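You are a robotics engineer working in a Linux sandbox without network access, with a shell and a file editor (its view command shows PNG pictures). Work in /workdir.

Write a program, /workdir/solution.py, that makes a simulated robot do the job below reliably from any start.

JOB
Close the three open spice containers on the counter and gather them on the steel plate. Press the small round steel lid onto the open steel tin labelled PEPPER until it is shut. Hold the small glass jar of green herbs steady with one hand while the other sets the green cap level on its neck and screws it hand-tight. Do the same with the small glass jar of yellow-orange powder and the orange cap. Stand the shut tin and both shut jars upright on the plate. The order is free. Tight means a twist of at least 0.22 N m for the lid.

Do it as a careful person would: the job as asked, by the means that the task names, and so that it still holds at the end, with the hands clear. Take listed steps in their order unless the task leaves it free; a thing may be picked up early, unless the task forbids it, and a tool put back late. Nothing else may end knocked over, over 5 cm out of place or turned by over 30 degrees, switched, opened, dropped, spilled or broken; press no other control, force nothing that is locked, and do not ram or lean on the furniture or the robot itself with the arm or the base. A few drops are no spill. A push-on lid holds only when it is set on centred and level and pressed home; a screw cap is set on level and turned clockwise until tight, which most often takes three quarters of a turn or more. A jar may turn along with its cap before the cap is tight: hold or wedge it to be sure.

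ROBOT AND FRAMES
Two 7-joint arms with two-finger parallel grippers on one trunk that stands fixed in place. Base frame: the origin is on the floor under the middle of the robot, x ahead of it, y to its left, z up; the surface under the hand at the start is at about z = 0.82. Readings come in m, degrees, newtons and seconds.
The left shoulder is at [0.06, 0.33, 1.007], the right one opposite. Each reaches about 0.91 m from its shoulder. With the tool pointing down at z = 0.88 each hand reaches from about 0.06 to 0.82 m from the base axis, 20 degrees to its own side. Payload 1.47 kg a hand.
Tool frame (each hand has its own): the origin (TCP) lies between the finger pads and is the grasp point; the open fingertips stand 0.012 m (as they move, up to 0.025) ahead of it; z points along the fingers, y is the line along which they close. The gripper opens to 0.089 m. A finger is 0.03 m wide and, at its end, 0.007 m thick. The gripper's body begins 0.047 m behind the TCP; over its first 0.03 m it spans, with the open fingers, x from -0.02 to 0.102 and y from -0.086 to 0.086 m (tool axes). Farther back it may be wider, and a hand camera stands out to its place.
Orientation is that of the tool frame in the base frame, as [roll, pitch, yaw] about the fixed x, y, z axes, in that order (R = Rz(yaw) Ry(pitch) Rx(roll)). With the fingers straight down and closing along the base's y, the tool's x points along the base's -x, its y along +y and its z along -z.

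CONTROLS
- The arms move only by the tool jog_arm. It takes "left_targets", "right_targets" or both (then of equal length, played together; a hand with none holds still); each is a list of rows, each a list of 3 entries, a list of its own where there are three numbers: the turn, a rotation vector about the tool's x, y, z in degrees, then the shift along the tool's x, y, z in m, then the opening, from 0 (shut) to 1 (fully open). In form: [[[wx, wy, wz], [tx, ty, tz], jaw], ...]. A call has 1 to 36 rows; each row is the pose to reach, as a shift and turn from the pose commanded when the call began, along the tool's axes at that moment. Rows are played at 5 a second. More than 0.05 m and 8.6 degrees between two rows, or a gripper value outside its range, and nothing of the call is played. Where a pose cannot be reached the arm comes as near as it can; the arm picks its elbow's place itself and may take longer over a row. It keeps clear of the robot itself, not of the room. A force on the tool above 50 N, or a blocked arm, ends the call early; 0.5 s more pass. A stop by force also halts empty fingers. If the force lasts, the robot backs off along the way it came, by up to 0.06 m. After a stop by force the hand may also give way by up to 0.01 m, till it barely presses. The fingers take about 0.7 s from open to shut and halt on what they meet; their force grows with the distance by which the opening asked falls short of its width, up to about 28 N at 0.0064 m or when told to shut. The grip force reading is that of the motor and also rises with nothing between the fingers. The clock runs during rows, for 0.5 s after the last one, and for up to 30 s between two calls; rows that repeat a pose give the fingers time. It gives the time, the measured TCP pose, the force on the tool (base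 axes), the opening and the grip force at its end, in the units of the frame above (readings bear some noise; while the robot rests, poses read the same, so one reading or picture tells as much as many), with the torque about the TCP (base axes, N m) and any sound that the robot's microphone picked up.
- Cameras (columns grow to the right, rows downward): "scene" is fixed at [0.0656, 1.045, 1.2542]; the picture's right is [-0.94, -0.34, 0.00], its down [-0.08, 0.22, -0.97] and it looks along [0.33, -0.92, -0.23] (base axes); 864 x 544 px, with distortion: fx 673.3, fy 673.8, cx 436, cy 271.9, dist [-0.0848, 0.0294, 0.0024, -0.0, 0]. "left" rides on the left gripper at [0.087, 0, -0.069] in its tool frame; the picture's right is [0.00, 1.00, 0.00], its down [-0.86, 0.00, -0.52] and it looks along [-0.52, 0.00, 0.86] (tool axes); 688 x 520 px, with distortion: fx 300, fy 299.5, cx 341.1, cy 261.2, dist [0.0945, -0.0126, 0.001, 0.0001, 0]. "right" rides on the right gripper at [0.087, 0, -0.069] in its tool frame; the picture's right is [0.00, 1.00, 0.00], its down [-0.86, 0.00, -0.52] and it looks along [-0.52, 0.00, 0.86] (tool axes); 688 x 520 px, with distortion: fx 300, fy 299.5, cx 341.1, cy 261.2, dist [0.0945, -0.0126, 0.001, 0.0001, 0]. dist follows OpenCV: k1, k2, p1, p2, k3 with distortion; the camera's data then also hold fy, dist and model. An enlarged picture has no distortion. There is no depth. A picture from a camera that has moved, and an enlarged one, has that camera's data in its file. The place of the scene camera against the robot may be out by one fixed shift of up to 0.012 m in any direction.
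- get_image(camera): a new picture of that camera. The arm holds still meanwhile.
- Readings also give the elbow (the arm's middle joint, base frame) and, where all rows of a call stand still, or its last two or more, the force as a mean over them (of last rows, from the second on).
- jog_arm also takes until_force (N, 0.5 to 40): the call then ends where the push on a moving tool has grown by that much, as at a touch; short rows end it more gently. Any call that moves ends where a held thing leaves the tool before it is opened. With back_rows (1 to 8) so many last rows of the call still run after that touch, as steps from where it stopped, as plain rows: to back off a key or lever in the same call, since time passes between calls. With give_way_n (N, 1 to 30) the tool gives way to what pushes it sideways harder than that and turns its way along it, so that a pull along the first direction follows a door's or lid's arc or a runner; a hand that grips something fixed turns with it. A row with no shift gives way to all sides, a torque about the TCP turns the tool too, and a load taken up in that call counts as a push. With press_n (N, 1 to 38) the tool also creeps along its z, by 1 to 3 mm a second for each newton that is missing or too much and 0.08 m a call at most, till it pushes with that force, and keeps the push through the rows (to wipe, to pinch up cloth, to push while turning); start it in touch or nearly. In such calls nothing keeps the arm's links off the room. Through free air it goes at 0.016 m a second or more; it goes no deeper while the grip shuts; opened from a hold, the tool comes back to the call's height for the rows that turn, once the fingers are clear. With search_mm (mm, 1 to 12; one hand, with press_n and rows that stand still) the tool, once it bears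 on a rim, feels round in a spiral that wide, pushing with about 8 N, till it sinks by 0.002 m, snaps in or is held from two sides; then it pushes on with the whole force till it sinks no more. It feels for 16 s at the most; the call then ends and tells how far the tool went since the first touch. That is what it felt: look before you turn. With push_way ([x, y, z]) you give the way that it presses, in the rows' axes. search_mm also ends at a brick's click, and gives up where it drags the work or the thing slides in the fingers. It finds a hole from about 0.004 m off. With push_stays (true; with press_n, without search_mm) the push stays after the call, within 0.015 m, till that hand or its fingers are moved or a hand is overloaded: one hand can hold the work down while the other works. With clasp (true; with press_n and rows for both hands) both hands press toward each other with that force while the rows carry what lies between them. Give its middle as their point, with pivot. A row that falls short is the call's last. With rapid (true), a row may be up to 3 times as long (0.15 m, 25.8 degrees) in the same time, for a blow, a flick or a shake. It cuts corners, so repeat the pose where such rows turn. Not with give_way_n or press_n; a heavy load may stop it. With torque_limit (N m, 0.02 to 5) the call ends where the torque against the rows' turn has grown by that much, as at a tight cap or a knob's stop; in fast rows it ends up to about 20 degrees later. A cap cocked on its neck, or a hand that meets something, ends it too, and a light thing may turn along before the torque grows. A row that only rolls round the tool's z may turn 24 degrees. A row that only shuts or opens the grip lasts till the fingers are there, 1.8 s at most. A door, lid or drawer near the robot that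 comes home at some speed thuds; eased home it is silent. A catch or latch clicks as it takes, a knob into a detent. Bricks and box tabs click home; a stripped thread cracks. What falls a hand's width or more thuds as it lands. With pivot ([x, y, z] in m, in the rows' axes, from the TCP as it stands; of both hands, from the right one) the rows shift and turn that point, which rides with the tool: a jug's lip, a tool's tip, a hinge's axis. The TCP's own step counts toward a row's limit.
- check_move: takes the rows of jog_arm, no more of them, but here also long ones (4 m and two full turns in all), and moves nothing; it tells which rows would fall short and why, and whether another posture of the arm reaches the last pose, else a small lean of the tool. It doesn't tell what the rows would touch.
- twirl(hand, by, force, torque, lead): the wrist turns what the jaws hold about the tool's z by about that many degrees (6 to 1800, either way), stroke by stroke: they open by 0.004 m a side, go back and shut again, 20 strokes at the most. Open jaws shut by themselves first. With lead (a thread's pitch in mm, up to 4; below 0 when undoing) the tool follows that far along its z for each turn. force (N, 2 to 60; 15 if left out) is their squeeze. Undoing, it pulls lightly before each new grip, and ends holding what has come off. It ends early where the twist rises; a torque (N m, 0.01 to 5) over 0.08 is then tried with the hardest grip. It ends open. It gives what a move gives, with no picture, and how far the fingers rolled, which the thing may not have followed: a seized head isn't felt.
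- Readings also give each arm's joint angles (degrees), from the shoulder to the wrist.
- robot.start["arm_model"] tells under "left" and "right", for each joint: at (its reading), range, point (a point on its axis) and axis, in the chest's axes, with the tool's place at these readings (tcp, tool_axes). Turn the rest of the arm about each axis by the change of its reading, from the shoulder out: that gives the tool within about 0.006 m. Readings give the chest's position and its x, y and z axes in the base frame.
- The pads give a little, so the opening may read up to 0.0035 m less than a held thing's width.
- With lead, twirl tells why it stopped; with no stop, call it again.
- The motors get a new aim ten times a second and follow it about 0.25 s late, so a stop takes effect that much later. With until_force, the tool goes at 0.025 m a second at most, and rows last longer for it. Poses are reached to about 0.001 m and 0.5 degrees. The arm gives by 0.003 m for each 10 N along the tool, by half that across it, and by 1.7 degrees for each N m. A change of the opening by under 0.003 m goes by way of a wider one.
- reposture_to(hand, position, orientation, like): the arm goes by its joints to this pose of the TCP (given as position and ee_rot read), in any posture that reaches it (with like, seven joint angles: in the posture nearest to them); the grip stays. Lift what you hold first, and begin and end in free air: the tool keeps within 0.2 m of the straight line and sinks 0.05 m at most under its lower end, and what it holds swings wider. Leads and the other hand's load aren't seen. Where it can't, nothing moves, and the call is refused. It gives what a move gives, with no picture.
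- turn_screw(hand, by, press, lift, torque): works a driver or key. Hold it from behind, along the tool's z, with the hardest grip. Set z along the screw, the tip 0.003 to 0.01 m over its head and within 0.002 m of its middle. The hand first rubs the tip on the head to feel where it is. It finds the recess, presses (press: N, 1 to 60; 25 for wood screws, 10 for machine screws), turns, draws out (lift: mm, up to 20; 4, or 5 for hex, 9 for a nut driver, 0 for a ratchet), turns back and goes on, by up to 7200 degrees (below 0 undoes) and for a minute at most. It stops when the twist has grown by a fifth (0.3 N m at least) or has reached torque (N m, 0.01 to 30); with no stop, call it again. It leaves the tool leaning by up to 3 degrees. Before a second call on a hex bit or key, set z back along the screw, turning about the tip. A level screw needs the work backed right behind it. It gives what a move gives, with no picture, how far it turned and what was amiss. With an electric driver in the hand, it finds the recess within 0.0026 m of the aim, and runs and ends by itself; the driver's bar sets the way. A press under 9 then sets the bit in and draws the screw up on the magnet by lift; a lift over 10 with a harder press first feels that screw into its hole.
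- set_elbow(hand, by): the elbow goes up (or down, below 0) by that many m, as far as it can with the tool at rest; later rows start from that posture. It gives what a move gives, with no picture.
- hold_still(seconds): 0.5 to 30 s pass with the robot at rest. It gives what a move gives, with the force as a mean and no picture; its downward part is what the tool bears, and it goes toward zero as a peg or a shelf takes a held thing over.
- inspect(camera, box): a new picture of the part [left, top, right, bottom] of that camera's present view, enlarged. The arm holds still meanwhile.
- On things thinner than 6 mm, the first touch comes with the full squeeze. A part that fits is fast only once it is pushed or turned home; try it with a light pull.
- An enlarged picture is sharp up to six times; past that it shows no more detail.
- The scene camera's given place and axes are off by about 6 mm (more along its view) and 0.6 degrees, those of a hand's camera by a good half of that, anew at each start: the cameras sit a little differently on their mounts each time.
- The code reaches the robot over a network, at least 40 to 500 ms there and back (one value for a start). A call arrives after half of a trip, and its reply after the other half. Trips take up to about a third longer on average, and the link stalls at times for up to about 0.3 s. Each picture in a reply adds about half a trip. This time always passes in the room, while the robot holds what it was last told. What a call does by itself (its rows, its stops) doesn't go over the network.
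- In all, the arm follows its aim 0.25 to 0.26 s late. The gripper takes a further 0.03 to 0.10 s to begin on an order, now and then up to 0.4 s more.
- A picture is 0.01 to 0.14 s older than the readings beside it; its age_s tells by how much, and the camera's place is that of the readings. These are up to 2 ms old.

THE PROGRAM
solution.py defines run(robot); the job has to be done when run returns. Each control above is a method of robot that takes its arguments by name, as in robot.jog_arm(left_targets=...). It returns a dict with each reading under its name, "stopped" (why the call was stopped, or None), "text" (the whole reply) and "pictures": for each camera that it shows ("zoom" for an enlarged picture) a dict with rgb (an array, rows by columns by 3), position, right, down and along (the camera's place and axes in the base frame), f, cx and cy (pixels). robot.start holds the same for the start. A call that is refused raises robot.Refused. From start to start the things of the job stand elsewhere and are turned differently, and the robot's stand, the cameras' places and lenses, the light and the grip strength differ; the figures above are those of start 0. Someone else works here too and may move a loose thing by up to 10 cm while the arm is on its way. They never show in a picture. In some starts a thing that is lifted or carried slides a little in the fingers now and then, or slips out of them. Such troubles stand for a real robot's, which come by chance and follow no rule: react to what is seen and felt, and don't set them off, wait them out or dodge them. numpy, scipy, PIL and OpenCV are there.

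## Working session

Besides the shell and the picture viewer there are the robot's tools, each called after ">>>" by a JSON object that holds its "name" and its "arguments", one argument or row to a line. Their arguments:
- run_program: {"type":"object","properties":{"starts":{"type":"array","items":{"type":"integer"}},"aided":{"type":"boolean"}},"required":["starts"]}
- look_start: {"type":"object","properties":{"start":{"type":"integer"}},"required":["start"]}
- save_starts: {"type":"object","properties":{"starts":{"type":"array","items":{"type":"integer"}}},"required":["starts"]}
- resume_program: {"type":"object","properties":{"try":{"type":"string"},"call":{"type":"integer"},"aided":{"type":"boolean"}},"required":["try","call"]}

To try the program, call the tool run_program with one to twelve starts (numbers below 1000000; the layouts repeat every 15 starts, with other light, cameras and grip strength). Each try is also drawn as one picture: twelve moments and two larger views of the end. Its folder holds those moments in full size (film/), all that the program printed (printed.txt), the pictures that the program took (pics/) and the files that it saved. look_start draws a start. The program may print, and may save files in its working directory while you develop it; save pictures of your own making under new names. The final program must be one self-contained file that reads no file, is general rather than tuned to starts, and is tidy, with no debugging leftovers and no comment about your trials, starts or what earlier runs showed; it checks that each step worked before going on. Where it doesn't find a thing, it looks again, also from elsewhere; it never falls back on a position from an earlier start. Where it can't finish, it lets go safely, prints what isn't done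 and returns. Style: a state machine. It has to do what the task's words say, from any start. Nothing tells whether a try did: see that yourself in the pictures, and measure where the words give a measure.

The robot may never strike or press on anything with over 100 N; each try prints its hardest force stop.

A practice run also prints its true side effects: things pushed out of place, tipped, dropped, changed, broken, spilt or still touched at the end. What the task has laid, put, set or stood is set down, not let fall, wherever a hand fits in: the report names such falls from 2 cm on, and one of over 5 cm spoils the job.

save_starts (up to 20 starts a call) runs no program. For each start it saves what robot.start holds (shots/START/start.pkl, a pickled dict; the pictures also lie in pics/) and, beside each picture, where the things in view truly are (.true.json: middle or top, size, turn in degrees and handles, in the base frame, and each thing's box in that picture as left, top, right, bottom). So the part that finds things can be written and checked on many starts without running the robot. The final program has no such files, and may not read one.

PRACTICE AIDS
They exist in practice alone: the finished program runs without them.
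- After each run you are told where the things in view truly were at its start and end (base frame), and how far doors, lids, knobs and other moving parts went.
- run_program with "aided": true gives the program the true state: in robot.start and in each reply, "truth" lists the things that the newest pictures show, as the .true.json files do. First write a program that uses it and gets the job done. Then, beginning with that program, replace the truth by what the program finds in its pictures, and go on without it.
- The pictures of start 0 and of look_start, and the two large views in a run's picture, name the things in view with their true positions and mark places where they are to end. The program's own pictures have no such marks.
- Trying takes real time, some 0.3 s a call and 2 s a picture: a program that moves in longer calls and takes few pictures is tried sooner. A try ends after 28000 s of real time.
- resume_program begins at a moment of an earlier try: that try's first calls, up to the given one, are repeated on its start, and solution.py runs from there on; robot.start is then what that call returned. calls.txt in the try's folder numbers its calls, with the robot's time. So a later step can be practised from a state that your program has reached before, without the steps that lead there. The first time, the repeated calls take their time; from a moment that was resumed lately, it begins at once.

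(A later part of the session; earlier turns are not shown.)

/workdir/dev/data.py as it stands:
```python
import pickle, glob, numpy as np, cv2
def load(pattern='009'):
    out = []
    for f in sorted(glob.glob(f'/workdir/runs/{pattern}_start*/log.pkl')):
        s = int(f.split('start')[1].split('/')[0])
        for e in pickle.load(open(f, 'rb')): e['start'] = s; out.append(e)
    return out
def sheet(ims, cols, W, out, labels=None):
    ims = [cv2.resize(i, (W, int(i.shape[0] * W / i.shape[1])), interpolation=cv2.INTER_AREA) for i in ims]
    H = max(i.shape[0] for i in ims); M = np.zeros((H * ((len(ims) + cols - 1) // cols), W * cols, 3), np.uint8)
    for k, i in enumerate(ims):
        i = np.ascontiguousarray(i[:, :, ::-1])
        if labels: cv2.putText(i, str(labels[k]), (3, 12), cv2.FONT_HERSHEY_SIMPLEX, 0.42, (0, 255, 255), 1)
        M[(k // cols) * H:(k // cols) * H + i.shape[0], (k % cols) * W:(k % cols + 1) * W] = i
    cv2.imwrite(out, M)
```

```bash
cd /workdir; cat dev/p4_job.py
```

```text
# ---------------------------------------------------------------- the job

VANTAGES = ((0.46, 0.19, 1.20, 0.0), (0.46, 0.38, 1.18, -10.0), (0.54, 0.13, 1.12, -15.0), (0.36, 0.15, 1.22, 20.0))
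PARKING = (0.36, 0.50, 1.15, 15.0)              # x, y, z and azimuth of the left hand; the right one mirrors them
SURVEY_DIP = 65.0
CAMERA = np.array([0.087, 0.0, -0.069])
CAMERA_AXES = np.array([[0.0, 1.0, 0.0], [-0.8564, 0.0, -0.5163], [-0.5163, 0.0, 0.8564]]).T
HOOK_DIP = 82.0
THREAD_PITCH = 0.004
TIGHT, TIGHT_ENOUGH = 0.33, 0.25                # twist aimed for, and the least that will do where the grip slips first
MOST_TROUBLES = 14


class State(Enum):
    SURVEY = auto()
    CALIBRATE = auto()
    CHOOSE = auto()
    MAKE_ROOM = auto()
    FETCH = auto()
    HOLD = auto()
    SET_LID = auto()
    PRESS = auto()
    SET_CAP = auto()
    SCREW = auto()
    GATHER = auto()
    REVIEW = auto()
    RECOVER = auto()
    DONE = auto()


class Job:
    """The state machine. Each state is the method of its name, which gives the next state or raises Trouble."""

    def __init__(self, robot):
        self.link = Link(robot)
        self.arms = {side: Arm(self.link, side) for side in SHOULDER}
        self.layout = Layout()
        self.containers = [self.layout[name] for name in COVERS]
        self.first_views = [WideView(robot.start["pictures"][side]) for side in SHOULDER]
        self.container = None                   # the one being worked on
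        self.worker = None                      # the arm that closes it
        self.hold_azimuth = None                # set while the left arm is in its level posture
        self.troubles = 0

    def run(self):
        state = State.SURVEY
        while state is not State.DONE:
            try:
                state = getattr(self, state.name.lower())()
            except Trouble as trouble:
                print(f"{state.name}: {trouble}")
                self.troubles += 1
                state = State.RECOVER if self.troubles <= MOST_TROUBLES + 2 else State.DONE
        self.report()

    def report(self):
        for container in self.containers:
            if not container.shut:
                print(f"Not done: the {container.name} is not shut.")
            if container.floor == COUNTER:
                print(f"Not done: the {container.name} is not on the plate.")

    # ------------------------------------------------------------ states

    def survey(self):
        """Find every thing in wide views, from more places if one doesn't show."""
        views, self.first_views = self.first_views, []
        for vantage in VANTAGES:
            for arm in self.arms.values():
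                self.stand_by(arm, vantage, SURVEY_DIP)
            views += [self.wide_view(arm) for arm in self.arms.values()]
            missing = self.identify(views)
            if not missing:
                break
        else:
            raise Trouble(f"cannot see the {' or the '.join(missing)}")
        if self.layout.area is None:
            self.layout.area = ConvexHull([thing.xy for thing in self.layout.loose]).equations
        return State.CALIBRATE

    def calibrate(self):
        """Learn how each hand's camera sits, from two looks at one thing with the hand turned in between."""
        for side, arm in self.arms.items():
            if arm.mount is not None:
                continue
            thing = min((self.layout[name] for name in COVERS.values() if self.layout[name] in self.layout.loose),
                        key=lambda cover: distance(cover.xy, SHOULDER[side]))
            self.make_way(arm)
            shots = []
            for roll in (60.0, -60.0):
                self.locate(arm, thing, radial(side, thing.xy) + roll)
                shots.append((self.close_picture(arm, thing), arm.axes, thing.xy))
            mount = np.zeros(3)
            for _ in range(2):
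                (first, first_rise, _), (second, second_rise, _) = (
                    fit_standing(View(picture, axes @ mount), thing.shape, at(xy, thing.floor)) for picture, axes, xy in shots)
                mount[:2] += np.linalg.solve((shots[0][1] - shots[1][1])[:2, :2], second - first)
                mount[2] += (first_rise + second_rise) / 2
            if np.abs(mount[:2]).max() > 0.011:
                raise Trouble(f"the {thing.name} moved between two looks")
            arm.mount = mount
        return State.CHOOSE

    def choose(self):
        pending = [container for container in self.containers if container.floor == COUNTER]
        if not pending:
            return State.REVIEW
        self.container = container = pending[0]
        if not self.layout.workable(container):
            return State.MAKE_ROOM
        if container.shut:
            return State.GATHER
        self.worker = self.arms[self.layout.closing_side(container)]
        self.make_way(self.worker)
        if not container.cover:
            return State.FETCH
        return State.PRESS if container.name == "tin" else State.HOLD

    def make_room(self):
        """Move the container, or else a thing near it, to where the work on it becomes possible."""
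        movable = [thing for thing in self.layout.loose if thing.name != "plate" and thing.floor == COUNTER]
        for thing in sorted(movable, key=lambda thing: distance(thing.xy, self.container.xy)):
            place = self.layout.better_place(thing, self.container)
            if place is not None:
                self.shift(thing, lambda: at(place, COUNTER))
                return State.CHOOSE
        self.containers.append(self.containers.pop(self.containers.index(self.container)))
        raise Trouble(f"there is no room to work on the {self.container.name}")

    def fetch(self):
        """Pick up the container's lid or cap."""
        cover = self.layout[COVERS[self.container.name]]
        self.pick(self.worker, cover, self.grip_azimuth(self.worker, cover))
        return State.SET_LID if self.container.name == "tin" else State.HOLD

    def hold(self):
        """Take hold of the jar from the side with the left hand, while the right one watches from above."""
        jar, holder, worker = self.container, self.arms["left"], self.worker
        azimuth = self.layout.hold(jar)
        if azimuth is None:
            raise Trouble(f"there is no room to hold the {jar.name}")
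        first, _ = stroke(jar.xy, azimuth)
        worker.fly(at(jar.xy + 0.17 * heading(azimuth), TRAVEL_HEIGHT), first)
        ready, aimed_at = hold_position(jar.xy, azimuth, HOLD_RUN), jar.xy
        self.hold_azimuth = azimuth
        holder.set_opening(FULL_OPENING)
        holder.repose(ready + 0.12 * UP, azimuth, HOLD_DIP, level_posture(jar.xy))
        holder.go(ready, step=0.02, until_force=6.0)
        self.locate(worker, jar, first)
        if distance(jar.xy, aimed_at) > 0.015:
            raise Trouble(f"the {jar.name} has been moved")
        holder.go(hold_position(jar.xy, azimuth), step=0.02, until_force=4.0)
        if abs(holder.set_opening(0.0) - 2 * jar.shape.radius) > 0.004:
            raise Trouble(f"the left hand has no hold of the {jar.name}")
        self.locate(worker, jar, first)
        if not jar.cover:
            return State.SET_CAP
        worker.set_opening(jar.opening)
        self.reach_down(worker, at(jar.xy, jar.face[1] + jar.cover.shape.grip + 0.003))
        return State.SCREW

    def set_lid(self):
        """Set the lid on the tin. It is a close fit: its back edge is hooked over the rim and drawn snug, and then
        it is levelled; where it jams, it is twisted a little for the next try."""
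        tin, arm, lid = self.container, self.worker, self.worker.load
        azimuth = self.grip_azimuth(arm, tin)
        self.locate(arm, tin, azimuth)
        self.check_load(arm)

        def position(middle, back_edge, dip):
            return at(middle, back_edge + tin.radius * math.cos(math.radians(dip))) - tool_axes(azimuth, dip) @ arm.load_foot

        middle, draw = tin.xy - 0.005 * heading(azimuth), 0.007
        arm.go(at(position(middle, 0.0, HOOK_DIP), arm.aim[2]), dip=HOOK_DIP)
        arm.go(position(middle, tin.top + 0.01, HOOK_DIP), step=0.02)
        if not arm.lower(arm.aim[2] - 0.03, force=2.0, step=0.002):
            raise Trouble("the lid did not meet the tin")
        back_edge = arm.aim[2] - position(middle, 0.0, HOOK_DIP)[2] + 0.0025
        for _ in range(17):
            middle = middle + draw * heading(azimuth)
            arm.move(position(middle, back_edge, HOOK_DIP), azimuth, HOOK_DIP, step=0.002, turn=3.0)
            level = position(middle + 0.002 * heading(azimuth), back_edge, DOWN)
            arm.move(level, dip=DOWN, turn=1.0, until_force=3.0)
            on = arm.dip > DOWN - 1.5 and arm.lower(level[2] - 0.014, force=3.0, step=0.002) and arm.aim[2] < level[2] - 0.0035
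            middle, draw = (arm.aim + arm.aim_axes @ arm.load_foot)[:2], 0.0015
            if on:
                tin.cover, tin.xy, arm.load = lid, middle, None
                arm.set_opening(FULL_OPENING)
                return State.PRESS
            azimuth -= 4.0
        raise Trouble("the lid does not go onto the tin")

    def set_cap(self):
        """Set the cap level on the held jar's neck, feeling for the fit if it lands on the rim."""
        jar, arm, cap = self.container, self.worker, self.worker.load
        self.check_load(arm)
        seated = at(jar.xy, jar.floor + cap.shape.seat + 0.003) - arm.aim_axes @ arm.load_foot
        arm.go(at(seated, arm.aim[2]))
        arm.go(seated + 0.022 * UP, step=0.02, rest=1)
        on = arm.lower(seated[2] - 0.012, force=2.5, step=0.002)
        if on and arm.position[2] > seated[2] + 0.003:
            on = "sank" in (arm.move(press_n=8.0, search_mm=4.0, rest=3)["stopped"] or "")
        if not on:
            raise Trouble(f"the {cap.name} did not go onto the {jar.name}")
        jar.cover, arm.load = cap, None
        return State.SCREW

    def press(self):
        """Press the lid home with the fingertips."""
        tin, arm = self.container, self.worker
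        self.locate(arm, tin, self.grip_azimuth(arm, tin))
        arm.set_opening(0.027)
        home = tin.top + tip_length(0.027)
        arm.go(at(tin.xy, arm.aim[2]))
        arm.go(at(tin.xy, home + 0.015))
        if not arm.lower(home - 0.004, step=0.002):
            raise Trouble("the fingertips did not meet the lid")
        for force in (20.0, 30.0):
            snapped = "snap" in arm.move(press_n=force, rest=6)["text"]
            if snapped:
                break
        tin.shut = snapped or arm.position[2] < home + 0.001
        arm.go(at(arm.aim, TRAVEL_HEIGHT))
        if not tin.shut:
            raise Trouble("the lid did not go home")
        return State.CHOOSE

    def screw(self):
        """Turn the cap clockwise, stroke by stroke, until both wrists feel it tight."""
        jar, arm = self.container, self.worker
        first, last = stroke(jar.xy, self.hold_azimuth)
        position, turned, twists = at(jar.xy, jar.face[1] + jar.cover.shape.grip + 0.0025), 0.0, [0.0]
        while not jar.shut:
            arm.set_opening(jar.opening)
            arm.go(position, first, rest=1)
            idle = self.twist()
            if abs(arm.set_opening(0.0) - 2 * jar.cover.shape.radius) > 0.004:
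                raise Trouble(f"the right hand has no hold of the {jar.cover.name}")
            azimuth = first
            while not jar.shut and (azimuth > last or (twists[-1] > 0.1 and azimuth > last - 10.0)):
                step = 4.0 if twists[-1] > 0.08 else min(12.0, max(azimuth - last, 4.0))
                azimuth, turned = azimuth - step, turned + step
                position[2] = max(position[2] - THREAD_PITCH * step / 360.0, jar.face[1] + jar.cover.shape.grip)
                arm.move(position, azimuth, turn=12.0, rest=2)
                twists.append(self.twist() - idle)
                jar.shut = min(twists[-2:]) > TIGHT or (len(twists) > 6 and np.median(twists[-6:]) > TIGHT_ENOUGH < min(twists[-2:]))
            if turned > 720.0:
                raise Trouble(f"the {jar.cover.name} does not get tight")
        arm.set_opening(jar.opening)
        self.withdraw()
        return State.CHOOSE

    def gather(self):
        """Stand the shut container on the plate."""
        plate, arm = self.layout["plate"], self.arms["left"]
        self.make_way(arm)
        self.locate(arm, plate, radial("left", plate.xy), LEANING)
        self.shift(self.container, lambda: self.layout.slot(self.container))
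        return State.SURVEY

    def review(self):
        """Look at the plate and at each container on it."""
        plate, arm = self.layout["plate"], self.arms["left"]
        self.make_way(arm)
        self.locate(arm, plate, radial("left", plate.xy), LEANING)
        for container in self.containers:
            if distance(container.xy, plate.xy) + container.shape.radius > 0.088:
                container.floor = COUNTER
                raise Trouble(f"the {container.name} is not on the plate's floor")
        self.stand_by(arm, PARKING)
        return State.DONE

    def recover(self):
        """Put down what is carried, let go, get the hands clear, and begin again from what can be seen."""
        for arm in self.arms.values():
            arm.resync()
            if arm.load and arm.read("gripper_width") < 2 * arm.load.radius - 0.008:
                arm.load = None
        self.withdraw()
        for arm in self.arms.values():
            if arm.load:
                self.put_aside(arm)
        for arm in self.arms.values():
            self.stand_by(arm, PARKING)
        return State.SURVEY if self.troubles <= MOST_TROUBLES else State.DONE

    # ------------------------------------------------------------ looking

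    def shift_of(self, arm):
        return 0.0 if arm.mount is None else arm.axes @ arm.mount

    def wide_view(self, arm):
        return WideView(self.link.call("get_image", camera=arm.side)["pictures"][arm.side], self.shift_of(arm))

    def identify(self, views):
        """Update the places of the things from wide views; gives the names of those that don't show."""
        found, missing = [], []
        for thing in self.layout.loose:
            if thing.floor != COUNTER:
                found.append(thing)
                continue
            options = [(score - 0.12 * sum(distance(xy, miss) < 0.02 for miss in thing.misses), xy)
                       for score, xy in candidates(views, *thing.face)
                       if all(distance(xy, other.xy) > thing.radius + other.radius - 0.005 for other in found)]
            score, xy = max(options, key=lambda option: option[0], default=(0.0, None))
            if score > 0.36:
                thing.xy = xy
                found.append(thing)
            else:
                missing.append(thing.name)
        return missing

    def zoom(self, arm, point, half):
        """An enlarged picture of what lies within about `half` of a point."""
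        local = CAMERA_AXES.T @ (arm.axes.T @ (point - arm.position) - CAMERA)
        middle = np.array([343.0, 260.0]) + 300.0 * local[:2] / local[2]
        span = 300.0 * half / local[2] * np.array([1.32, 1.0])
        box = np.clip([middle - span, middle + span], 0, (688, 520)).astype(int)
        return self.link.call("inspect", camera=arm.side, box=box.ravel().tolist())["pictures"]["zoom"]

    def close_picture(self, arm, thing):
        return self.zoom(arm, at(thing.xy, thing.top), 1.2 * thing.radius + 0.02)

    def locate(self, arm, thing, azimuth, dip=DOWN):
        """Measure a thing's place from close by."""
        name, foot = thing.face
        for _ in range(3):
            arm.fly(look_position(thing, thing.xy, azimuth, dip), azimuth, dip)
            view = View(self.close_picture(arm, thing), self.shift_of(arm))
            xy, rise, shown = fit_standing(view, SHAPES[name], at(thing.xy, foot), on_jar=name.endswith("cap") and thing.cover is not None)
            if shown < 0.45 or abs(rise) > 0.025:
                break
            off, thing.xy = distance(xy, thing.xy), xy
            if off < 0.012:
                return
        thing.misses.append(thing.xy)
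        raise Trouble(f"the {thing.name} is not where it was seen")

    def check_load(self, arm):
        if abs(arm.read("gripper_width") - 2 * arm.load.radius) > 0.005:
            raise Trouble(f"the {arm.load.name} is not in the fingers")

    def twist(self):
        """The twist between the two hands about the vertical."""
        return (self.arms["right"].read("ft_torque")[2] - self.arms["left"].read("ft_torque")[2]) / 2

    # ------------------------------------------------------------ handling

    def stand_by(self, arm, pose, dip=DOWN):
        """Bring an empty hand to a pose high over its own side, in the arm's usual posture."""
        x, y, z, azimuth = np.array(pose) * (1.0, OUTWARD[arm.side], 1.0, OUTWARD[arm.side])
        if np.linalg.norm(arm.aim - (x, y, z)) > 0.01:
            if arm.aim[2] < TRAVEL_HEIGHT + 0.04:
                arm.move(at(arm.aim, TRAVEL_HEIGHT + 0.05))
            arm.opening = FULL_OPENING
            arm.repose(np.array([x, y, z]), azimuth, dip, upright_posture(arm.side, (x, y)))
            arm.set_opening(FULL_OPENING)

    def make_way(self, arm):
        self.stand_by(self.arms["left" if arm.side == "right" else "right"], PARKING)

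    def withdraw(self):
        """Open the hands that carry nothing and take them up, the level one backward first."""
        for arm in reversed(self.arms.values()):
            level = arm.dip < 45.0
            if not arm.load:
                arm.set_opening(FULL_OPENING if level else max(arm.opening, arm.read("gripper_width") + 0.016))
            if level:
                arm.move(arm.aim - HOLD_RUN * arm.aim_axes[:, 2], step=0.02)
                arm.move(at(arm.aim, TRAVEL_HEIGHT + 0.05))
                self.stand_by(arm, PARKING)
            elif arm.aim[2] < TRAVEL_HEIGHT and not (arm.load and arm.load.name in COVERS):
                arm.move(at(arm.aim, TRAVEL_HEIGHT + 0.03), step=0.03)
            if not level and self.hold_azimuth is not None:
                arm.move(at(arm.aim[:2] + 0.12 * heading(self.hold_azimuth), TRAVEL_HEIGHT + 0.05))
        self.hold_azimuth = None

    def grip_azimuth(self, arm, thing):
        grip = self.layout.grip(arm.side, thing)
        if not grip:
            raise Trouble(f"there is no room for the hand at the {thing.name}")
        return grip[1]

    def reach_down(self, arm, position):
        """Take the open hand over a place and down to it; a touch on the way is trouble."""
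        arm.go(at(position, arm.aim[2]))
        if arm.aim[2] > COUNTER + 0.14:
            arm.go(at(position, COUNTER + 0.14))
        arm.go(position, step=0.005, until_force=4.0)

    def pick(self, arm, thing, azimuth, dip=DOWN):
        """Grip a thing from above."""
        arm.set_opening(thing.opening)
        self.locate(arm, thing, azimuth, dip)
        foot = at(thing.xy, thing.floor)
        self.reach_down(arm, foot + thing.shape.grip * UP)
        if abs(arm.set_opening(0.0) - 2 * thing.radius) > 0.004:
            raise Trouble(f"the {thing.name} is not between the fingers")
        arm.load, arm.load_foot = thing, arm.axes.T @ (foot - arm.position)
        arm.load_foot[1] = 0.0
        arm.go(arm.aim + LIFT * UP, step=0.01)
        self.check_load(arm)

    def shift(self, thing, goal):
        """Carry a thing low over the counter and set it down. `goal` gives the place for its foot."""
        carry = self.layout.carry(thing, goal())
        if not carry:
            raise Trouble(f"neither hand can carry the {thing.name}")
        arm = self.arms[carry.side]
        self.make_way(arm)
        self.pick(arm, thing, carry.first, carry.dip)
        foot = goal()
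        by_way_of = self.layout.route(thing, carry, foot)
        if by_way_of is None:
            arm.fly(at(foot, TRAVEL_HEIGHT + 0.02), carry.last, carry.dip)
        else:
            height = foot[2] + thing.shape.grip + LIFT
            arm.go(at(by_way_of, height), carry.last, step=0.02)
            arm.go(at(foot, height), step=0.02)
        self.set_down(arm, foot)

    def set_down(self, arm, foot):
        """Lower what a hand carries until it stands, and let go of it."""
        thing = arm.load
        self.check_load(arm)
        position = foot - arm.aim_axes @ arm.load_foot
        arm.go(at(position, arm.aim[2]), step=0.02)
        if arm.aim[2] > position[2] + 0.03:
            arm.go(position + 0.025 * UP, step=0.005, until_force=4.0)
        if not arm.lower(position[2] - 0.008, force=3.0, step=0.003):
            raise Trouble(f"the {thing.name} found no footing")
        thing.xy, thing.floor, arm.load = (arm.position + arm.axes @ arm.load_foot)[:2], foot[2], None
        arm.set_opening(thing.opening)
        arm.go(at(arm.aim, TRAVEL_HEIGHT), step=0.03)

    def put_aside(self, arm):
        """Set what a hand carries down on a free part of the counter."""
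        thing = arm.load
        for xy in [thing.xy, *self.layout.free_places(thing)]:
            grip = self.layout.grip(arm.side, thing, at(xy, COUNTER), round(arm.dip))
            if grip:
                arm.fly(at(xy, TRAVEL_HEIGHT), grip[1], arm.dip)
                self.set_down(arm, at(xy, COUNTER))
                return


def run(robot):
    Job(robot).run()
```

```bash
cd /workdir; cat dev/hooks.py dev/logs.py; nproc; free -g; df -h /workdir
```

```text
# ================================================================ DEV HOOKS
import pickle as _pickle, time as _time, traceback as _tb
_LOG = []; _TRUTH = [None]
_NAMES = {'lid': 'pepper tin lid', 'tin': 'pepper tin', 'plate': 'steel dinner plate', 'cap': 'lid', 'jar': 'spice jar'}
def _true(name, near):
    T = [t for t in (_TRUTH[0] or []) if t['name'] == _NAMES[name.split()[-1]]]
    return min(T, key=lambda t: np.linalg.norm(np.array(t['centre'])[:len(near)] - near)) if T else None
_call = Link.call
_N = [0]; _F = open('trace.txt', 'w')
def _p(*a): print(*a, file=_F, flush=True)
def _call2(self, control, **kw):
    r = _call(self, control, **kw); _N[0] += 1
    if r.get('truth'): _TRUTH[0] = r['truth']
    extra = [l[:200] for l in r['text'].split('\n') if l.startswith(('heard', 'the left tool went', 'the right tool went'))]
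    if r.get('stopped') or extra:
        s = 'left' if 'left_targets' in kw or kw.get('hand') == 'left' else 'right'
        _p('     call', _N[0], control, s, r.get(s + '_position'), 'F', r.get(s + '_force'), 'w', r.get(s + '_gripper_width'), (r.get('stopped') or '')[:160], extra)
    for k, pic in r.get('pictures', {}).items():
        _LOG.append(dict(n=_N[0], key=k, side=kw.get('camera'), pic=pic, truth=r.get('truth'), tag=_TAG[0], readings={k: v for k, v in self.readings.items() if k not in ('pictures', 'arm_model', 'truth', 'text')}))
    return r
Link.call = _call2
_TAG = ['']
def _wrap_state(name):
    f = getattr(Job, name)
    def g(self):
        _p(f'{name.upper()} call {_N[0]} t {self.link.readings["time_s"]}', self.container.name if self.container else '')
        _TAG[0] = name
        try: return f(self)
        except Trouble as e:
            _p('  TROUBLE', e, 'call', _N[0], {s: (a.read('position'), a.read('joint angles')) for s, a in self.arms.items()}); raise
    setattr(Job, name, g)
for _s in State:
    if _s is not State.DONE: _wrap_state(_s.name.lower())
_fit = fit_standing; _LAST = [None]
def fit_standing(*a, **k):
    _LAST[0] = _fit(*a, **k); return _LAST[0]
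_locate = Job.locate
def _locate2(self, arm, thing, azimuth, dip=DOWN):
    _TAG[0] = 'locate ' + thing.name + ' / ' + thing.face[0]; before = thing.xy; _LAST[0] = None
    try: _locate(self, arm, thing, azimuth, dip)
    finally:
        if _LAST[0] is not None:
            xy, rise, shown = _LAST[0]; t = _true(thing.name, xy)
            _LOG[-1].update(guess=at(before, thing.face[1]), mount=arm.mount)
            _p(f'   locate call {_N[0]} {arm.side[0]} {thing.name}/{thing.face[0]} az {azimuth:.0f} dip {dip:.0f} xy {xy.round(4)} moved {distance(xy, before) * 1000:.1f} rise {rise * 1000:.1f} shown {shown:.2f}',
               t and f'ERR {((xy - t["centre"][:2]) * 1000).round(1)} z {t["centre"][2]} tilt {t.get("tilt")}')
Job.locate = _locate2
_check = Job.check_load
def _check2(self, arm):
    _TAG[0] = 'held ' + arm.load.name
    self.zoom(arm, arm.position + arm.axes @ arm.load_foot + (arm.load.top - arm.load.floor) * 0.7 * UP, 1.2 * arm.load.radius + 0.025)
    _LOG[-1].update(load_foot=arm.load_foot.copy(), mount=arm.mount, face=arm.load.face[0])
    mid = arm.position + arm.axes @ arm.load_foot + arm.load.shape.height / 2 * UP; t = _true(arm.load.name, mid)
    _p(f'   load call {_N[0]} {arm.load.name} w {arm.read("gripper_width")}', t and f'slid {(arm.axes.T @ (t["centre"] - mid) * 1000).round(1)} tilt {t.get("tilt")}')
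    _check(self, arm)
Job.check_load = _check2
_twist = Job.twist
def _twist2(self):
    v = _twist(self); a = self.arms['right']
    _F.write(f'[{a.azimuth:.0f} {v:.2f} {a.read("force")[2]:.0f}] '); return v
Job.twist = _twist2
_ident = Job.identify
def _ident2(self, views):
    m = _ident(self, views); _p('   identify', {t.name: None if t.xy is None else t.xy.round(3).tolist() for t in self.layout.loose}, m); return m
Job.identify = _ident2
def run(robot):
    job = Job(robot)
    try: job.run()
    except Exception: _p(_tb.format_exc()); print(_tb.format_exc()[-600:])
    _p('END t', job.link.readings['time_s'], 'calls', _N[0], 'troubles', job.troubles, {s: a.mount for s, a in job.arms.items()})
    print('troubles', job.troubles)
    for e in _LOG: e['pic'] = {k: (cv2.imencode('.jpg', v, [cv2.IMWRITE_JPEG_QUALITY, 96, cv2.IMWRITE_JPEG_SAMPLING_FACTOR, 0x111111])[1] if k == 'rgb' else v) for k, v in e['pic'].items()}
    _pickle.dump(_LOG, open('log.pkl', 'wb'))
import pickle, glob, json, os, numpy as np, cv2
from data import sheet
def load(pattern):
    out = []
    for f in sorted(glob.glob(f'/workdir/runs/{pattern}/log.pkl')):
        s = int(f.split('start')[1].split('/')[0])
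        for e in pickle.load(open(f, 'rb')):
            e['start'] = s; e['run'] = f.split('/')[-2]; out.append(e)
    return out
def pic(e):
    p = dict(e['pic']); p['rgb'] = cv2.imdecode(p['rgb'], 1); return p
2
               total        used        free      shared  buff/cache   available
Mem:               3           0           3           0           0           3
Swap:              0           0           0
Filesystem      Size  Used Avail Use% Mounted on
/dev/vda        252G  2.2G   79G   3% /
```

```bash
cd /workdir; cat dev/data.py dev/mont.py dev/t_plan.py; ls runs/015_start12 runs/015_start12/film | head -40; grep -v '^\[' runs/015_start12/trace.txt | cut -c1-260 | tail -42
```

```text
import pickle, glob, numpy as np, cv2
def load(pattern='009'):
    out = []
    for f in sorted(glob.glob(f'/workdir/runs/{pattern}_start*/log.pkl')):
        s = int(f.split('start')[1].split('/')[0])
        for e in pickle.load(open(f, 'rb')): e['start'] = s; out.append(e)
    return out
def sheet(ims, cols, W, out, labels=None):
    ims = [cv2.resize(i, (W, int(i.shape[0] * W / i.shape[1])), interpolation=cv2.INTER_AREA) for i in ims]
    H = max(i.shape[0] for i in ims); M = np.zeros((H * ((len(ims) + cols - 1) // cols), W * cols, 3), np.uint8)
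    for k, i in enumerate(ims):
        i = np.ascontiguousarray(i[:, :, ::-1])
        if labels: cv2.putText(i, str(labels[k]), (3, 12), cv2.FONT_HERSHEY_SIMPLEX, 0.42, (0, 255, 255), 1)
        M[(k // cols) * H:(k // cols) * H + i.shape[0], (k % cols) * W:(k % cols + 1) * W] = i
    cv2.imwrite(out, M)
import sys, cv2, numpy as np
# usage: mont.py out cols width files...
out, cols, W = sys.argv[1], int(sys.argv[2]), int(sys.argv[3])
ims = []
for f in sys.argv[4:]:
    im = cv2.imread(f); im = cv2.resize(im, (W, int(im.shape[0] * W / im.shape[1])), interpolation=cv2.INTER_AREA)
    cv2.putText(im, f.split('/')[-1][:-4], (4, 14), cv2.FONT_HERSHEY_SIMPLEX, 0.45, (0, 255, 255), 1); ims.append(im)
H = max(i.shape[0] for i in ims); rows = (len(ims) + cols - 1) // cols
M = np.zeros((H * rows, W * cols, 3), np.uint8)
for k, i in enumerate(ims): M[(k // cols) * H:(k // cols) * H + i.shape[0], (k % cols) * W:(k % cols + 1) * W] = i
cv2.imwrite(out, M)
import time, sys
exec(''.join(open(f).read() for f in ('p1_motion.py', 'p2_vision.py', 'p2b_survey.py', 'p3_plan.py')))
import pickle
L = pickle.load(open('layouts.pkl', 'rb'))
def play(P, say=print):
    W = Layout()
    for n, xy in P.items(): W[n].xy = np.array(xy, float)
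    W.area = ConvexHull([t.xy for t in W.loose]).equations
    out = []
    for step in range(14):
        pending = [W[n] for n in COVERS if W[n].floor == COUNTER]
        if not pending: return True, out
        c = pending[0]
        if not W.workable(c):
            for t in [c] + [t for t in W.loose if t is not c and t.name != 'plate' and t.floor == COUNTER]:
                xy = W.better_place(t, c)
                if xy is not None:
                    k = W.carry(t, at(xy, COUNTER)); via = W.route(t, k, at(xy, COUNTER))
                    out.append(f'MOVE {t.name} {t.xy.round(2)}->{xy.round(2)} {k.side[0]}{k.dip:.0f} {"HIGH" if via is None else ""}'); t.xy = xy; break
            else: return False, out + ['stuck ' + c.name]
        elif not c.shut:
            h = W.hold(c) if c.name != 'tin' else None
            g = W.grip(W.closing_side(c), W[COVERS[c.name]])
            out.append(f'{c.name[0]} close {g[0]*1000:.0f}' + (f' az {h:.0f} r {h - radial("left", c.xy):.0f}' if h else '')); c.cover = W[COVERS[c.name]]; c.shut = True
        else:
            s = W.slot(c); k = W.carry(c, s); via = W.route(c, k, s)
            out.append(f'{k.side[0]}{k.dip:.0f} m{k.merit*1000:.0f} ' + ('HIGH' if via is None else f'+{distance(c.xy, via) + distance(via, s) - distance(c.xy, s):.2f}')); c.xy = s[:2]; c.floor = PLATE_FLOOR
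    return False, out
if __name__ == '__main__':
    for s in L:
        t0 = time.time(); ok, out = play(L[s]); print(s, ok, round(time.time() - t0, 1), ' | '.join(out))
runs/015_start12:
calls.txt
film
film.png
log.pkl
pics
printed.txt
solution.py
trace.txt

runs/015_start12/film:
00_0s.png
01_33s.png
02_57s.png
03_92s.png
04_133s.png
05_188s.png
06_236s.png
07_330s.png
08_455s.png
09_594s.png
10_660s.png
11_753s.png
   identify {'plate': [0.67, 0.131], 'green jar': [0.677, 0.009], 'orange jar': [0.424, -0.173], 'tin': [0.641, 0.077]} []
CALIBRATE call 432 t 633.2 orange jar
CHOOSE call 432 t 633.2 orange jar
MAKE_ROOM call 432 t 633.2 orange jar
  TROUBLE there is no room to work on the orange jar call 432 {'left': ([0.4603, 0.1909, 1.1999], [1.4, -27.0, 16.2, 111.7, -0.1, 70.6, 17.6]), 'right': ([0.4597, -0.1902, 1.1999], [1.3, -27.1, 16.3, 111.8, 0.1, 70.5, 17.5])}
RECOVER call 432 t 633.2 orange jar
SURVEY call 438 t 648.0 orange jar
   identify {'plate': [0.669, 0.131], 'green jar': [0.677, 0.009], 'orange jar': [0.424, -0.173], 'tin': [0.641, 0.077]} []
CALIBRATE call 444 t 652.5 orange jar
CHOOSE call 444 t 652.5 orange jar
MAKE_ROOM call 444 t 652.5 orange jar
  TROUBLE there is no room to work on the orange jar call 444 {'left': ([0.4601, 0.19, 1.1999], [1.6, -27.1, 16.0, 111.9, 0.0, 70.3, 17.4]), 'right': ([0.4599, -0.1898, 1.1999], [1.3, -27.0, 16.3, 111.7, 0.1, 70.6, 17.5])}
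RECOVER call 444 t 652.5 orange jar
SURVEY call 450 t 668.1 orange jar
   identify {'plate': [0.67, 0.13], 'green jar': [0.677, 0.009], 'orange jar': [0.425, -0.174], 'tin': [0.641, 0.077]} []
CALIBRATE call 456 t 672.6 orange jar
CHOOSE call 456 t 672.6 orange jar
MAKE_ROOM call 456 t 672.6 orange jar
  TROUBLE there is no room to work on the orange jar call 456 {'left': ([0.4601, 0.1899, 1.1999], [1.4, -27.1, 16.3, 111.8, 0.0, 70.4, 17.6]), 'right': ([0.4597, -0.1899, 1.2002], [1.7, -27.1, 16.0, 111.8, 0.0, 70.4, 17.5])}
RECOVER call 456 t 672.6 orange jar
SURVEY call 462 t 689.6 orange jar
   identify {'plate': [0.67, 0.13], 'green jar': [0.677, 0.009], 'orange jar': [0.425, -0.176], 'tin': [0.641, 0.077]} []
CALIBRATE call 468 t 694.6 orange jar
CHOOSE call 468 t 694.6 orange jar
MAKE_ROOM call 468 t 694.6 orange jar
  TROUBLE there is no room to work on the orange jar call 468 {'left': ([0.4603, 0.1904, 1.1999], [1.2, -27.1, 16.4, 111.9, 0.0, 70.4, 17.5]), 'right': ([0.4601, -0.1895, 1.1997], [1.4, -27.2, 16.4, 112.0, -0.1, 70.2, 17.6])}
RECOVER call 468 t 694.6 orange jar
SURVEY call 474 t 710.2 orange jar
   identify {'plate': [0.669, 0.13], 'green jar': [0.677, 0.009], 'orange jar': [0.425, -0.176], 'tin': [0.641, 0.077]} []
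CALIBRATE call 480 t 716.2 orange jar
CHOOSE call 480 t 716.2 orange jar
MAKE_ROOM call 480 t 716.2 orange jar
  TROUBLE there is no room to work on the orange jar call 480 {'left': ([0.4599, 0.1902, 1.1994], [1.5, -27.1, 16.1, 111.8, 0.2, 70.5, 17.5]), 'right': ([0.4603, -0.1904, 1.1998], [1.3, -27.1, 16.3, 111.8, 0.1, 70.5, 17.7])}
RECOVER call 480 t 716.2 orange jar
SURVEY call 486 t 731.6 orange jar
   identify {'plate': [0.67, 0.13], 'green jar': [0.677, 0.009], 'orange jar': [0.425, -0.176], 'tin': [0.641, 0.077]} []
CALIBRATE call 492 t 736.1 orange jar
CHOOSE call 492 t 736.1 orange jar
MAKE_ROOM call 492 t 736.1 orange jar
  TROUBLE there is no room to work on the orange jar call 492 {'left': ([0.46, 0.19, 1.2], [1.4, -27.0, 16.1, 111.7, 0.1, 70.6, 17.5]), 'right': ([0.46, -0.1902, 1.2002], [1.5, -27.2, 16.2, 111.9, -0.2, 70.3, 17.6])}
RECOVER call 492 t 736.1 orange jar
END t 752.9 calls 498 troubles 15 {'left': array([-9.36134033e-05, -1.39737860e-03,  1.61638590e-03]), 'right': array([ 0.00466983,  0.00378536, -0.00338676])}
```

```bash
cd /workdir; sed 's/\[-\?[0-9]* -\?[0-9.]* -\?[0-9]*\] //g' runs/015_start12/trace.txt | cut -c1-250 | head -90; sed -n 215,245p runs/015_start12/calls.txt | cut -c1-200
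```

```text
SURVEY call 0 t 0.0 
   identify {'plate': [0.638, 0.039], 'green jar': [0.551, -0.144], 'orange jar': [0.42, -0.171], 'tin': [0.423, 0.087], 'lid': [0.45, 0.218], 'green cap': [0.499, -0.022], 'orange cap': [0.528, -0.22]} []
CALIBRATE call 6 t 9.7 
   locate call 14 l lid/lid az 44 dip 90 xy [0.4511 0.2189] moved 1.6 rise 1.6 shown 1.00 ERR [ 1.1 -1.1] z 0.827 tilt 0
   locate call 21 l lid/lid az -76 dip 90 xy [0.449  0.2198] moved 2.4 rise 1.8 shown 1.00 ERR [-1.  -0.2] z 0.827 tilt 0
   locate call 28 r orange cap/orange cap az 73 dip 90 xy [ 0.526  -0.2227] moved 3.0 rise -3.4 shown 0.90 ERR [-4.  -2.7] z 0.829 tilt 0
   locate call 34 r orange cap/orange cap az -47 dip 90 xy [ 0.5305 -0.2141] moved 9.6 rise -2.8 shown 0.96 ERR [0.5 5.9] z 0.829 tilt 0
CHOOSE call 35 t 47.5 
FETCH call 38 t 52.5 tin
   locate call 44 l lid/lid az -46 dip 90 xy [0.4504 0.2202] moved 1.5 rise 0.1 shown 1.00 ERR [0.4 0.2] z 0.827 tilt 0
   load call 54 lid w 0.0763 slid [-0.1 -0.4 -0.2] tilt 0
SET_LID call 54 t 73.1 tin
   locate call 57 l tin/tin az -34 dip 90 xy [0.4233 0.0892] moved 2.0 rise 0.4 shown 1.00 ERR [0.3 0.2] z 0.857 tilt 0
   load call 58 lid w 0.0763 slid [ 0.2  0.1 -0. ] tilt 0
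     call 61 jog_arm left [0.4172, 0.0934, 0.9112] F [-0.9, 0.5, -0.2] w 0.0763 stopped in row 11 (left hand): the force on the tool changed by as much as was asked; the commanded pose now lies on the row's line, as far along as the tool go []
     call 63 jog_arm left [0.4262, 0.0879, 0.9127] F [0.0, 0.2, 0.8] w 0.0763 stopped in row 7 (left hand): the force on the tool changed by as much as was asked; the commanded pose now lies on the row's line, as far along as the tool got []
     call 65 jog_arm left [0.4265, 0.0881, 0.912] F [-0.9, -0.7, 0.4] w 0.0763 stopped in row 5 (left hand): the force on the tool changed by as much as was asked; the commanded pose now lies on the row's line, as far along as the tool got []
     call 68 jog_arm left [0.4288, 0.0851, 0.9033] F [-0.1, 0.5, 0.6] w 0.0763 stopped in row 5 (left hand): the force on the tool changed by as much as was asked; the commanded pose now lies on the row's line, as far along as the tool got []
PRESS call 69 t 94.9 tin
   locate call 72 l tin/lid az -34 dip 90 xy [0.4293 0.0854] moved 0.5 rise 1.0 shown 1.00 ERR [0.3 0.4] z 0.857 tilt 0
     call 77 jog_arm left [0.4291, 0.0845, 0.9247] F [0.2, -0.3, 1.1] w 0.0263 stopped in row 9 (left hand): the force on the tool changed by as much as was asked; the commanded pose now lies on the row's line, as far along as the tool got []
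     call 78 jog_arm left [0.4298, 0.0838, 0.923] F [-6.9, 3.5, 19.2] w 0.0273  ['heard: snap']
CHOOSE call 81 t 109.6 tin
GATHER call 81 t 109.6 tin
   locate call 83 l plate/plate az -27 dip 68 xy [0.6401 0.0399] moved 2.6 rise 1.6 shown 1.00 ERR [ 0.1 -0.1] z 0.83 tilt 0
   locate call 88 l tin/lid az -34 dip 90 xy [0.4295 0.0849] moved 0.5 rise -0.1 shown 1.00 ERR [ 0.5 -0.1] z 0.857 tilt 0
   load call 98 tin w 0.078 slid [-0.2  0.3 -0.2] tilt 0
   load call 103 tin w 0.078 slid [-0.2  0.6 -0. ] tilt 0
     call 106 jog_arm left [0.6413, 0.0774, 0.8893] F [-0.9, -0.2, 0.5] w 0.078 stopped in row 12 (left hand): the force on the tool changed by as much as was asked; the commanded pose now lies on the row's line, as far along as the tool go []
SURVEY call 108 t 142.3 tin
   identify {'plate': [0.64, 0.04], 'green jar': [0.555, -0.144], 'orange jar': [0.427, -0.17], 'tin': [0.641, 0.077], 'green cap': [0.501, -0.021], 'orange cap': [0.531, -0.22]} []
CALIBRATE call 115 t 148.9 tin
CHOOSE call 115 t 148.9 tin
MAKE_ROOM call 115 t 148.9 green jar
   locate call 122 r green jar/green jar az 31 dip 90 xy [ 0.5544 -0.1448] moved 1.2 rise -1.7 shown 0.83 ERR [0.4 0.2] z 0.87 tilt 0
   load call 128 green jar w 0.0424 slid [-0.9 -0.  -0.1] tilt 0
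   load call 132 green jar w 0.0424 slid [-0.7 -0.4 -0.9] tilt 0
     call 135 jog_arm right [0.5393, -0.142, 0.8931] F [-1.0, -0.3, 0.0] w 0.0424 stopped in row 11 (right hand): the force on the tool changed by as much as was asked; the commanded pose now lies on the row's line, as far along as the tool g []
CHOOSE call 137 t 180.1 green jar
FETCH call 137 t 180.1 green jar
   locate call 143 r green cap/green cap az 35 dip 90 xy [ 0.5008 -0.0198] moved 1.7 rise -2.2 shown 1.00 ERR [0.8 0.2] z 0.829 tilt 0
   load call 149 green cap w 0.0388 slid [-1.1  0.2 -0.9] tilt 0
HOLD call 149 t 195.4 green jar
   locate call 158 r green jar/green jar az -25 dip 90 xy [ 0.5395 -0.1414] moved 0.4 rise -2.4 shown 0.83 ERR [0.5 0.6] z 0.87 tilt 0
   locate call 162 r green jar/green jar az -25 dip 90 xy [ 0.5393 -0.1419] moved 0.5 rise -3.9 shown 0.61 ERR [0.3 0.1] z 0.87 tilt 0
SET_CAP call 162 t 219.9 green jar
   load call 163 green cap w 0.0388 slid [-1.4 -0.2 -0.7] tilt 0
     call 166 jog_arm right [0.5416, -0.1436, 0.9459] F [0.1, 0.5, 1.4] w 0.0388 stopped in row 9 (right hand): the force on the tool changed by as much as was asked; the commanded pose now lies on the row's line, as far along as the tool go []
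     call 167 jog_arm right [0.5396, -0.1423, 0.9342] F [-0.4, -0.6, 1.3] w 0.0388 stopped in row 4 (right hand): it sank and bears again, or is held from two sides; the commanded pose is now the measured one ['the right tool went since the first tou
SCREW call 167 t 231.7 green jar
CHOOSE call 211 t 297.1 green jar
GATHER call 211 t 297.1 green jar
   locate call 215 l plate/plate az -27 dip 68 xy [0.6401 0.0402] moved 0.1 rise 1.5 shown 0.99 ERR [0.1 0.2] z 0.83 tilt 0
   locate call 220 l green jar/green cap az -35 dip 68 xy [ 0.5379 -0.1418] moved 1.4 rise -7.5 shown 0.98 ERR [-0.1  0.2] z 0.87 tilt 0
   load call 228 green jar w 0.0384 slid [-9.5 -0.6 26. ] tilt 0
   load call 231 green jar w 0.0381 slid [-9.6  0.2 26.1] tilt 0
     call 234 jog_arm left [0.6774, 0.0089, 0.9206] F [-0.8, 0.1, 0.5] w 0.0381 stopped in row 2 (left hand): the force on the tool changed by as much as was asked; the commanded pose now lies on the row's line, as far along as the tool got []
SURVEY call 236 t 332.1 green jar
   identify {'plate': [0.669, 0.13], 'green jar': [0.677, 0.009], 'orange jar': [0.423, -0.173], 'tin': [0.641, 0.077], 'orange cap': [0.531, -0.22]} []
CALIBRATE call 243 t 339.0 green jar
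CHOOSE call 243 t 339.0 green jar
FETCH call 245 t 344.7 orange jar
   locate call 253 r orange cap/orange cap az 33 dip 90 xy [ 0.5306 -0.2197] moved 0.3 rise -0.1 shown 0.99 ERR [0.6 0.3] z 0.829 tilt 0
   load call 261 orange cap w 0.0388 slid [-0.2  0.3 -0.4] tilt 0
HOLD call 261 t 364.5 orange jar
   locate call 270 r orange jar/orange jar az -49 dip 90 xy [ 0.4225 -0.1737] moved 0.8 rise -1.1 shown 0.81 ERR [0.5 0.3] z 0.87 tilt 0
   locate call 274 r orange jar/orange jar az -49 dip 90 xy [ 0.4224 -0.1724] moved 1.3 rise -11.0 shown 0.77 ERR [0.4 1.6] z 0.87 tilt 0
SET_CAP call 274 t 389.6 orange jar
   load call 275 orange cap w 0.0388 slid [-0.6 -0.5  0.2] tilt 0
     call 278 jog_arm right [0.4211, -0.1728, 0.9475] F [0.8, 0.6, 0.5] w 0.0388 stopped in row 7 (right hand): the force on the tool changed by as much as was asked; the commanded pose now lies on the row's line, as far along as the tool go []
     call 279 jog_arm right [0.4227, -0.1744, 0.9361] F [-0.5, 0.2, 1.3] w 0.0388 stopped in row 4 (right hand): it sank and bears again, or is held from two sides; the commanded pose is now the measured one ['the right tool went since the first touc
SCREW call 279 t 400.1 orange jar
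CHOOSE call 326 t 467.5 orange jar
MAKE_ROOM call 326 t 467.5 orange jar
  TROUBLE there is no room to work on the orange jar call 326 {'left': ([0.3599, 0.5005, 1.1503], [-27.2, -23.3, -1.7, 109.5, -0.6, 93.8, -13.9]), 'right': ([0.4026, -0.291, 1.0487], [-7.7, -26.9, 11.2, 128.6, 5.4, 77.9, 94.4])}
RECOVER call 326 t 467.5 orange jar
SURVEY call 330 t 477.8 orange jar
   identify {'plate': [0.669, 0.13], 'green jar': [0.677, 0.009], 'orange jar': [0.424, -0.173], 'tin': [0.641, 0.077]} []
CALIBRATE call 336 t 482.5 orange jar
CHOOSE call 336 t 482.5 orange jar
MAKE_ROOM call 336 t 482.5 orange jar
  TROUBLE there is no room to work on the orange jar call 336 {'left': ([0.46, 0.1899, 1.1998], [1.3, -27.2, 16.3, 112.0, 0.1, 70.3, 17.4]), 'right': ([0.46, -0.1899, 1.1996], [1.6, -26.9, 16.1, 111.7, -0.2, 70.6, 17.6])}
RECOVER call 336 t 482.5 orange jar
SURVEY call 342 t 495.5 orange jar
   identify {'plate': [0.67, 0.13], 'green jar': [0.677, 0.009], 'orange jar': [0.425, -0.176], 'tin': [0.641, 0.077]} []
CALIBRATE call 348 t 500.2 orange jar
CHOOSE call 348 t 500.2 orange jar
MAKE_ROOM call 348 t 500.2 orange jar
  TROUBLE there is no room to work on the orange jar call 348 {'left': ([0.4598, 0.1897, 1.2002], [1.4, -27.1, 16.2, 111.9, 0.0, 70.4, 17.6]), 'right': ([0.4599, -0.1898, 1.2003], [1.5, -27.2, 16.1, 111.9, 0.1, 70.3, 17.4])}
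RECOVER call 348 t 500.2 orange jar
215 305.1 s inspect
216 306.3 s jog_arm
217 308.1 s jog_arm
218 309.1 s jog_arm
219 310.1 s jog_arm
220 310.3 s inspect
221 311.8 s jog_arm
222 312.8 s jog_arm
223 313.9 s jog_arm
224 314.7 s jog_arm
225 318.1 s jog_arm
226 319.9 s jog_arm
227 321.8 s jog_arm
228 321.9 s inspect
229 323.4 s jog_arm
230 326.4 s jog_arm
231 326.5 s inspect
232 327.4 s jog_arm
233 328.7 s jog_arm
234 329.8 s jog_arm
235 330.8 s jog_arm
236 332.1 s jog_arm
237 333.2 s jog_arm
238 335.5 s reposture_to
239 336.7 s jog_arm
240 338.2 s reposture_to
241 339.0 s jog_arm
242 339.1 s get_image
243 339.4 s get_image
244 343.1 s reposture_to
245 344.7 s jog_arm
```

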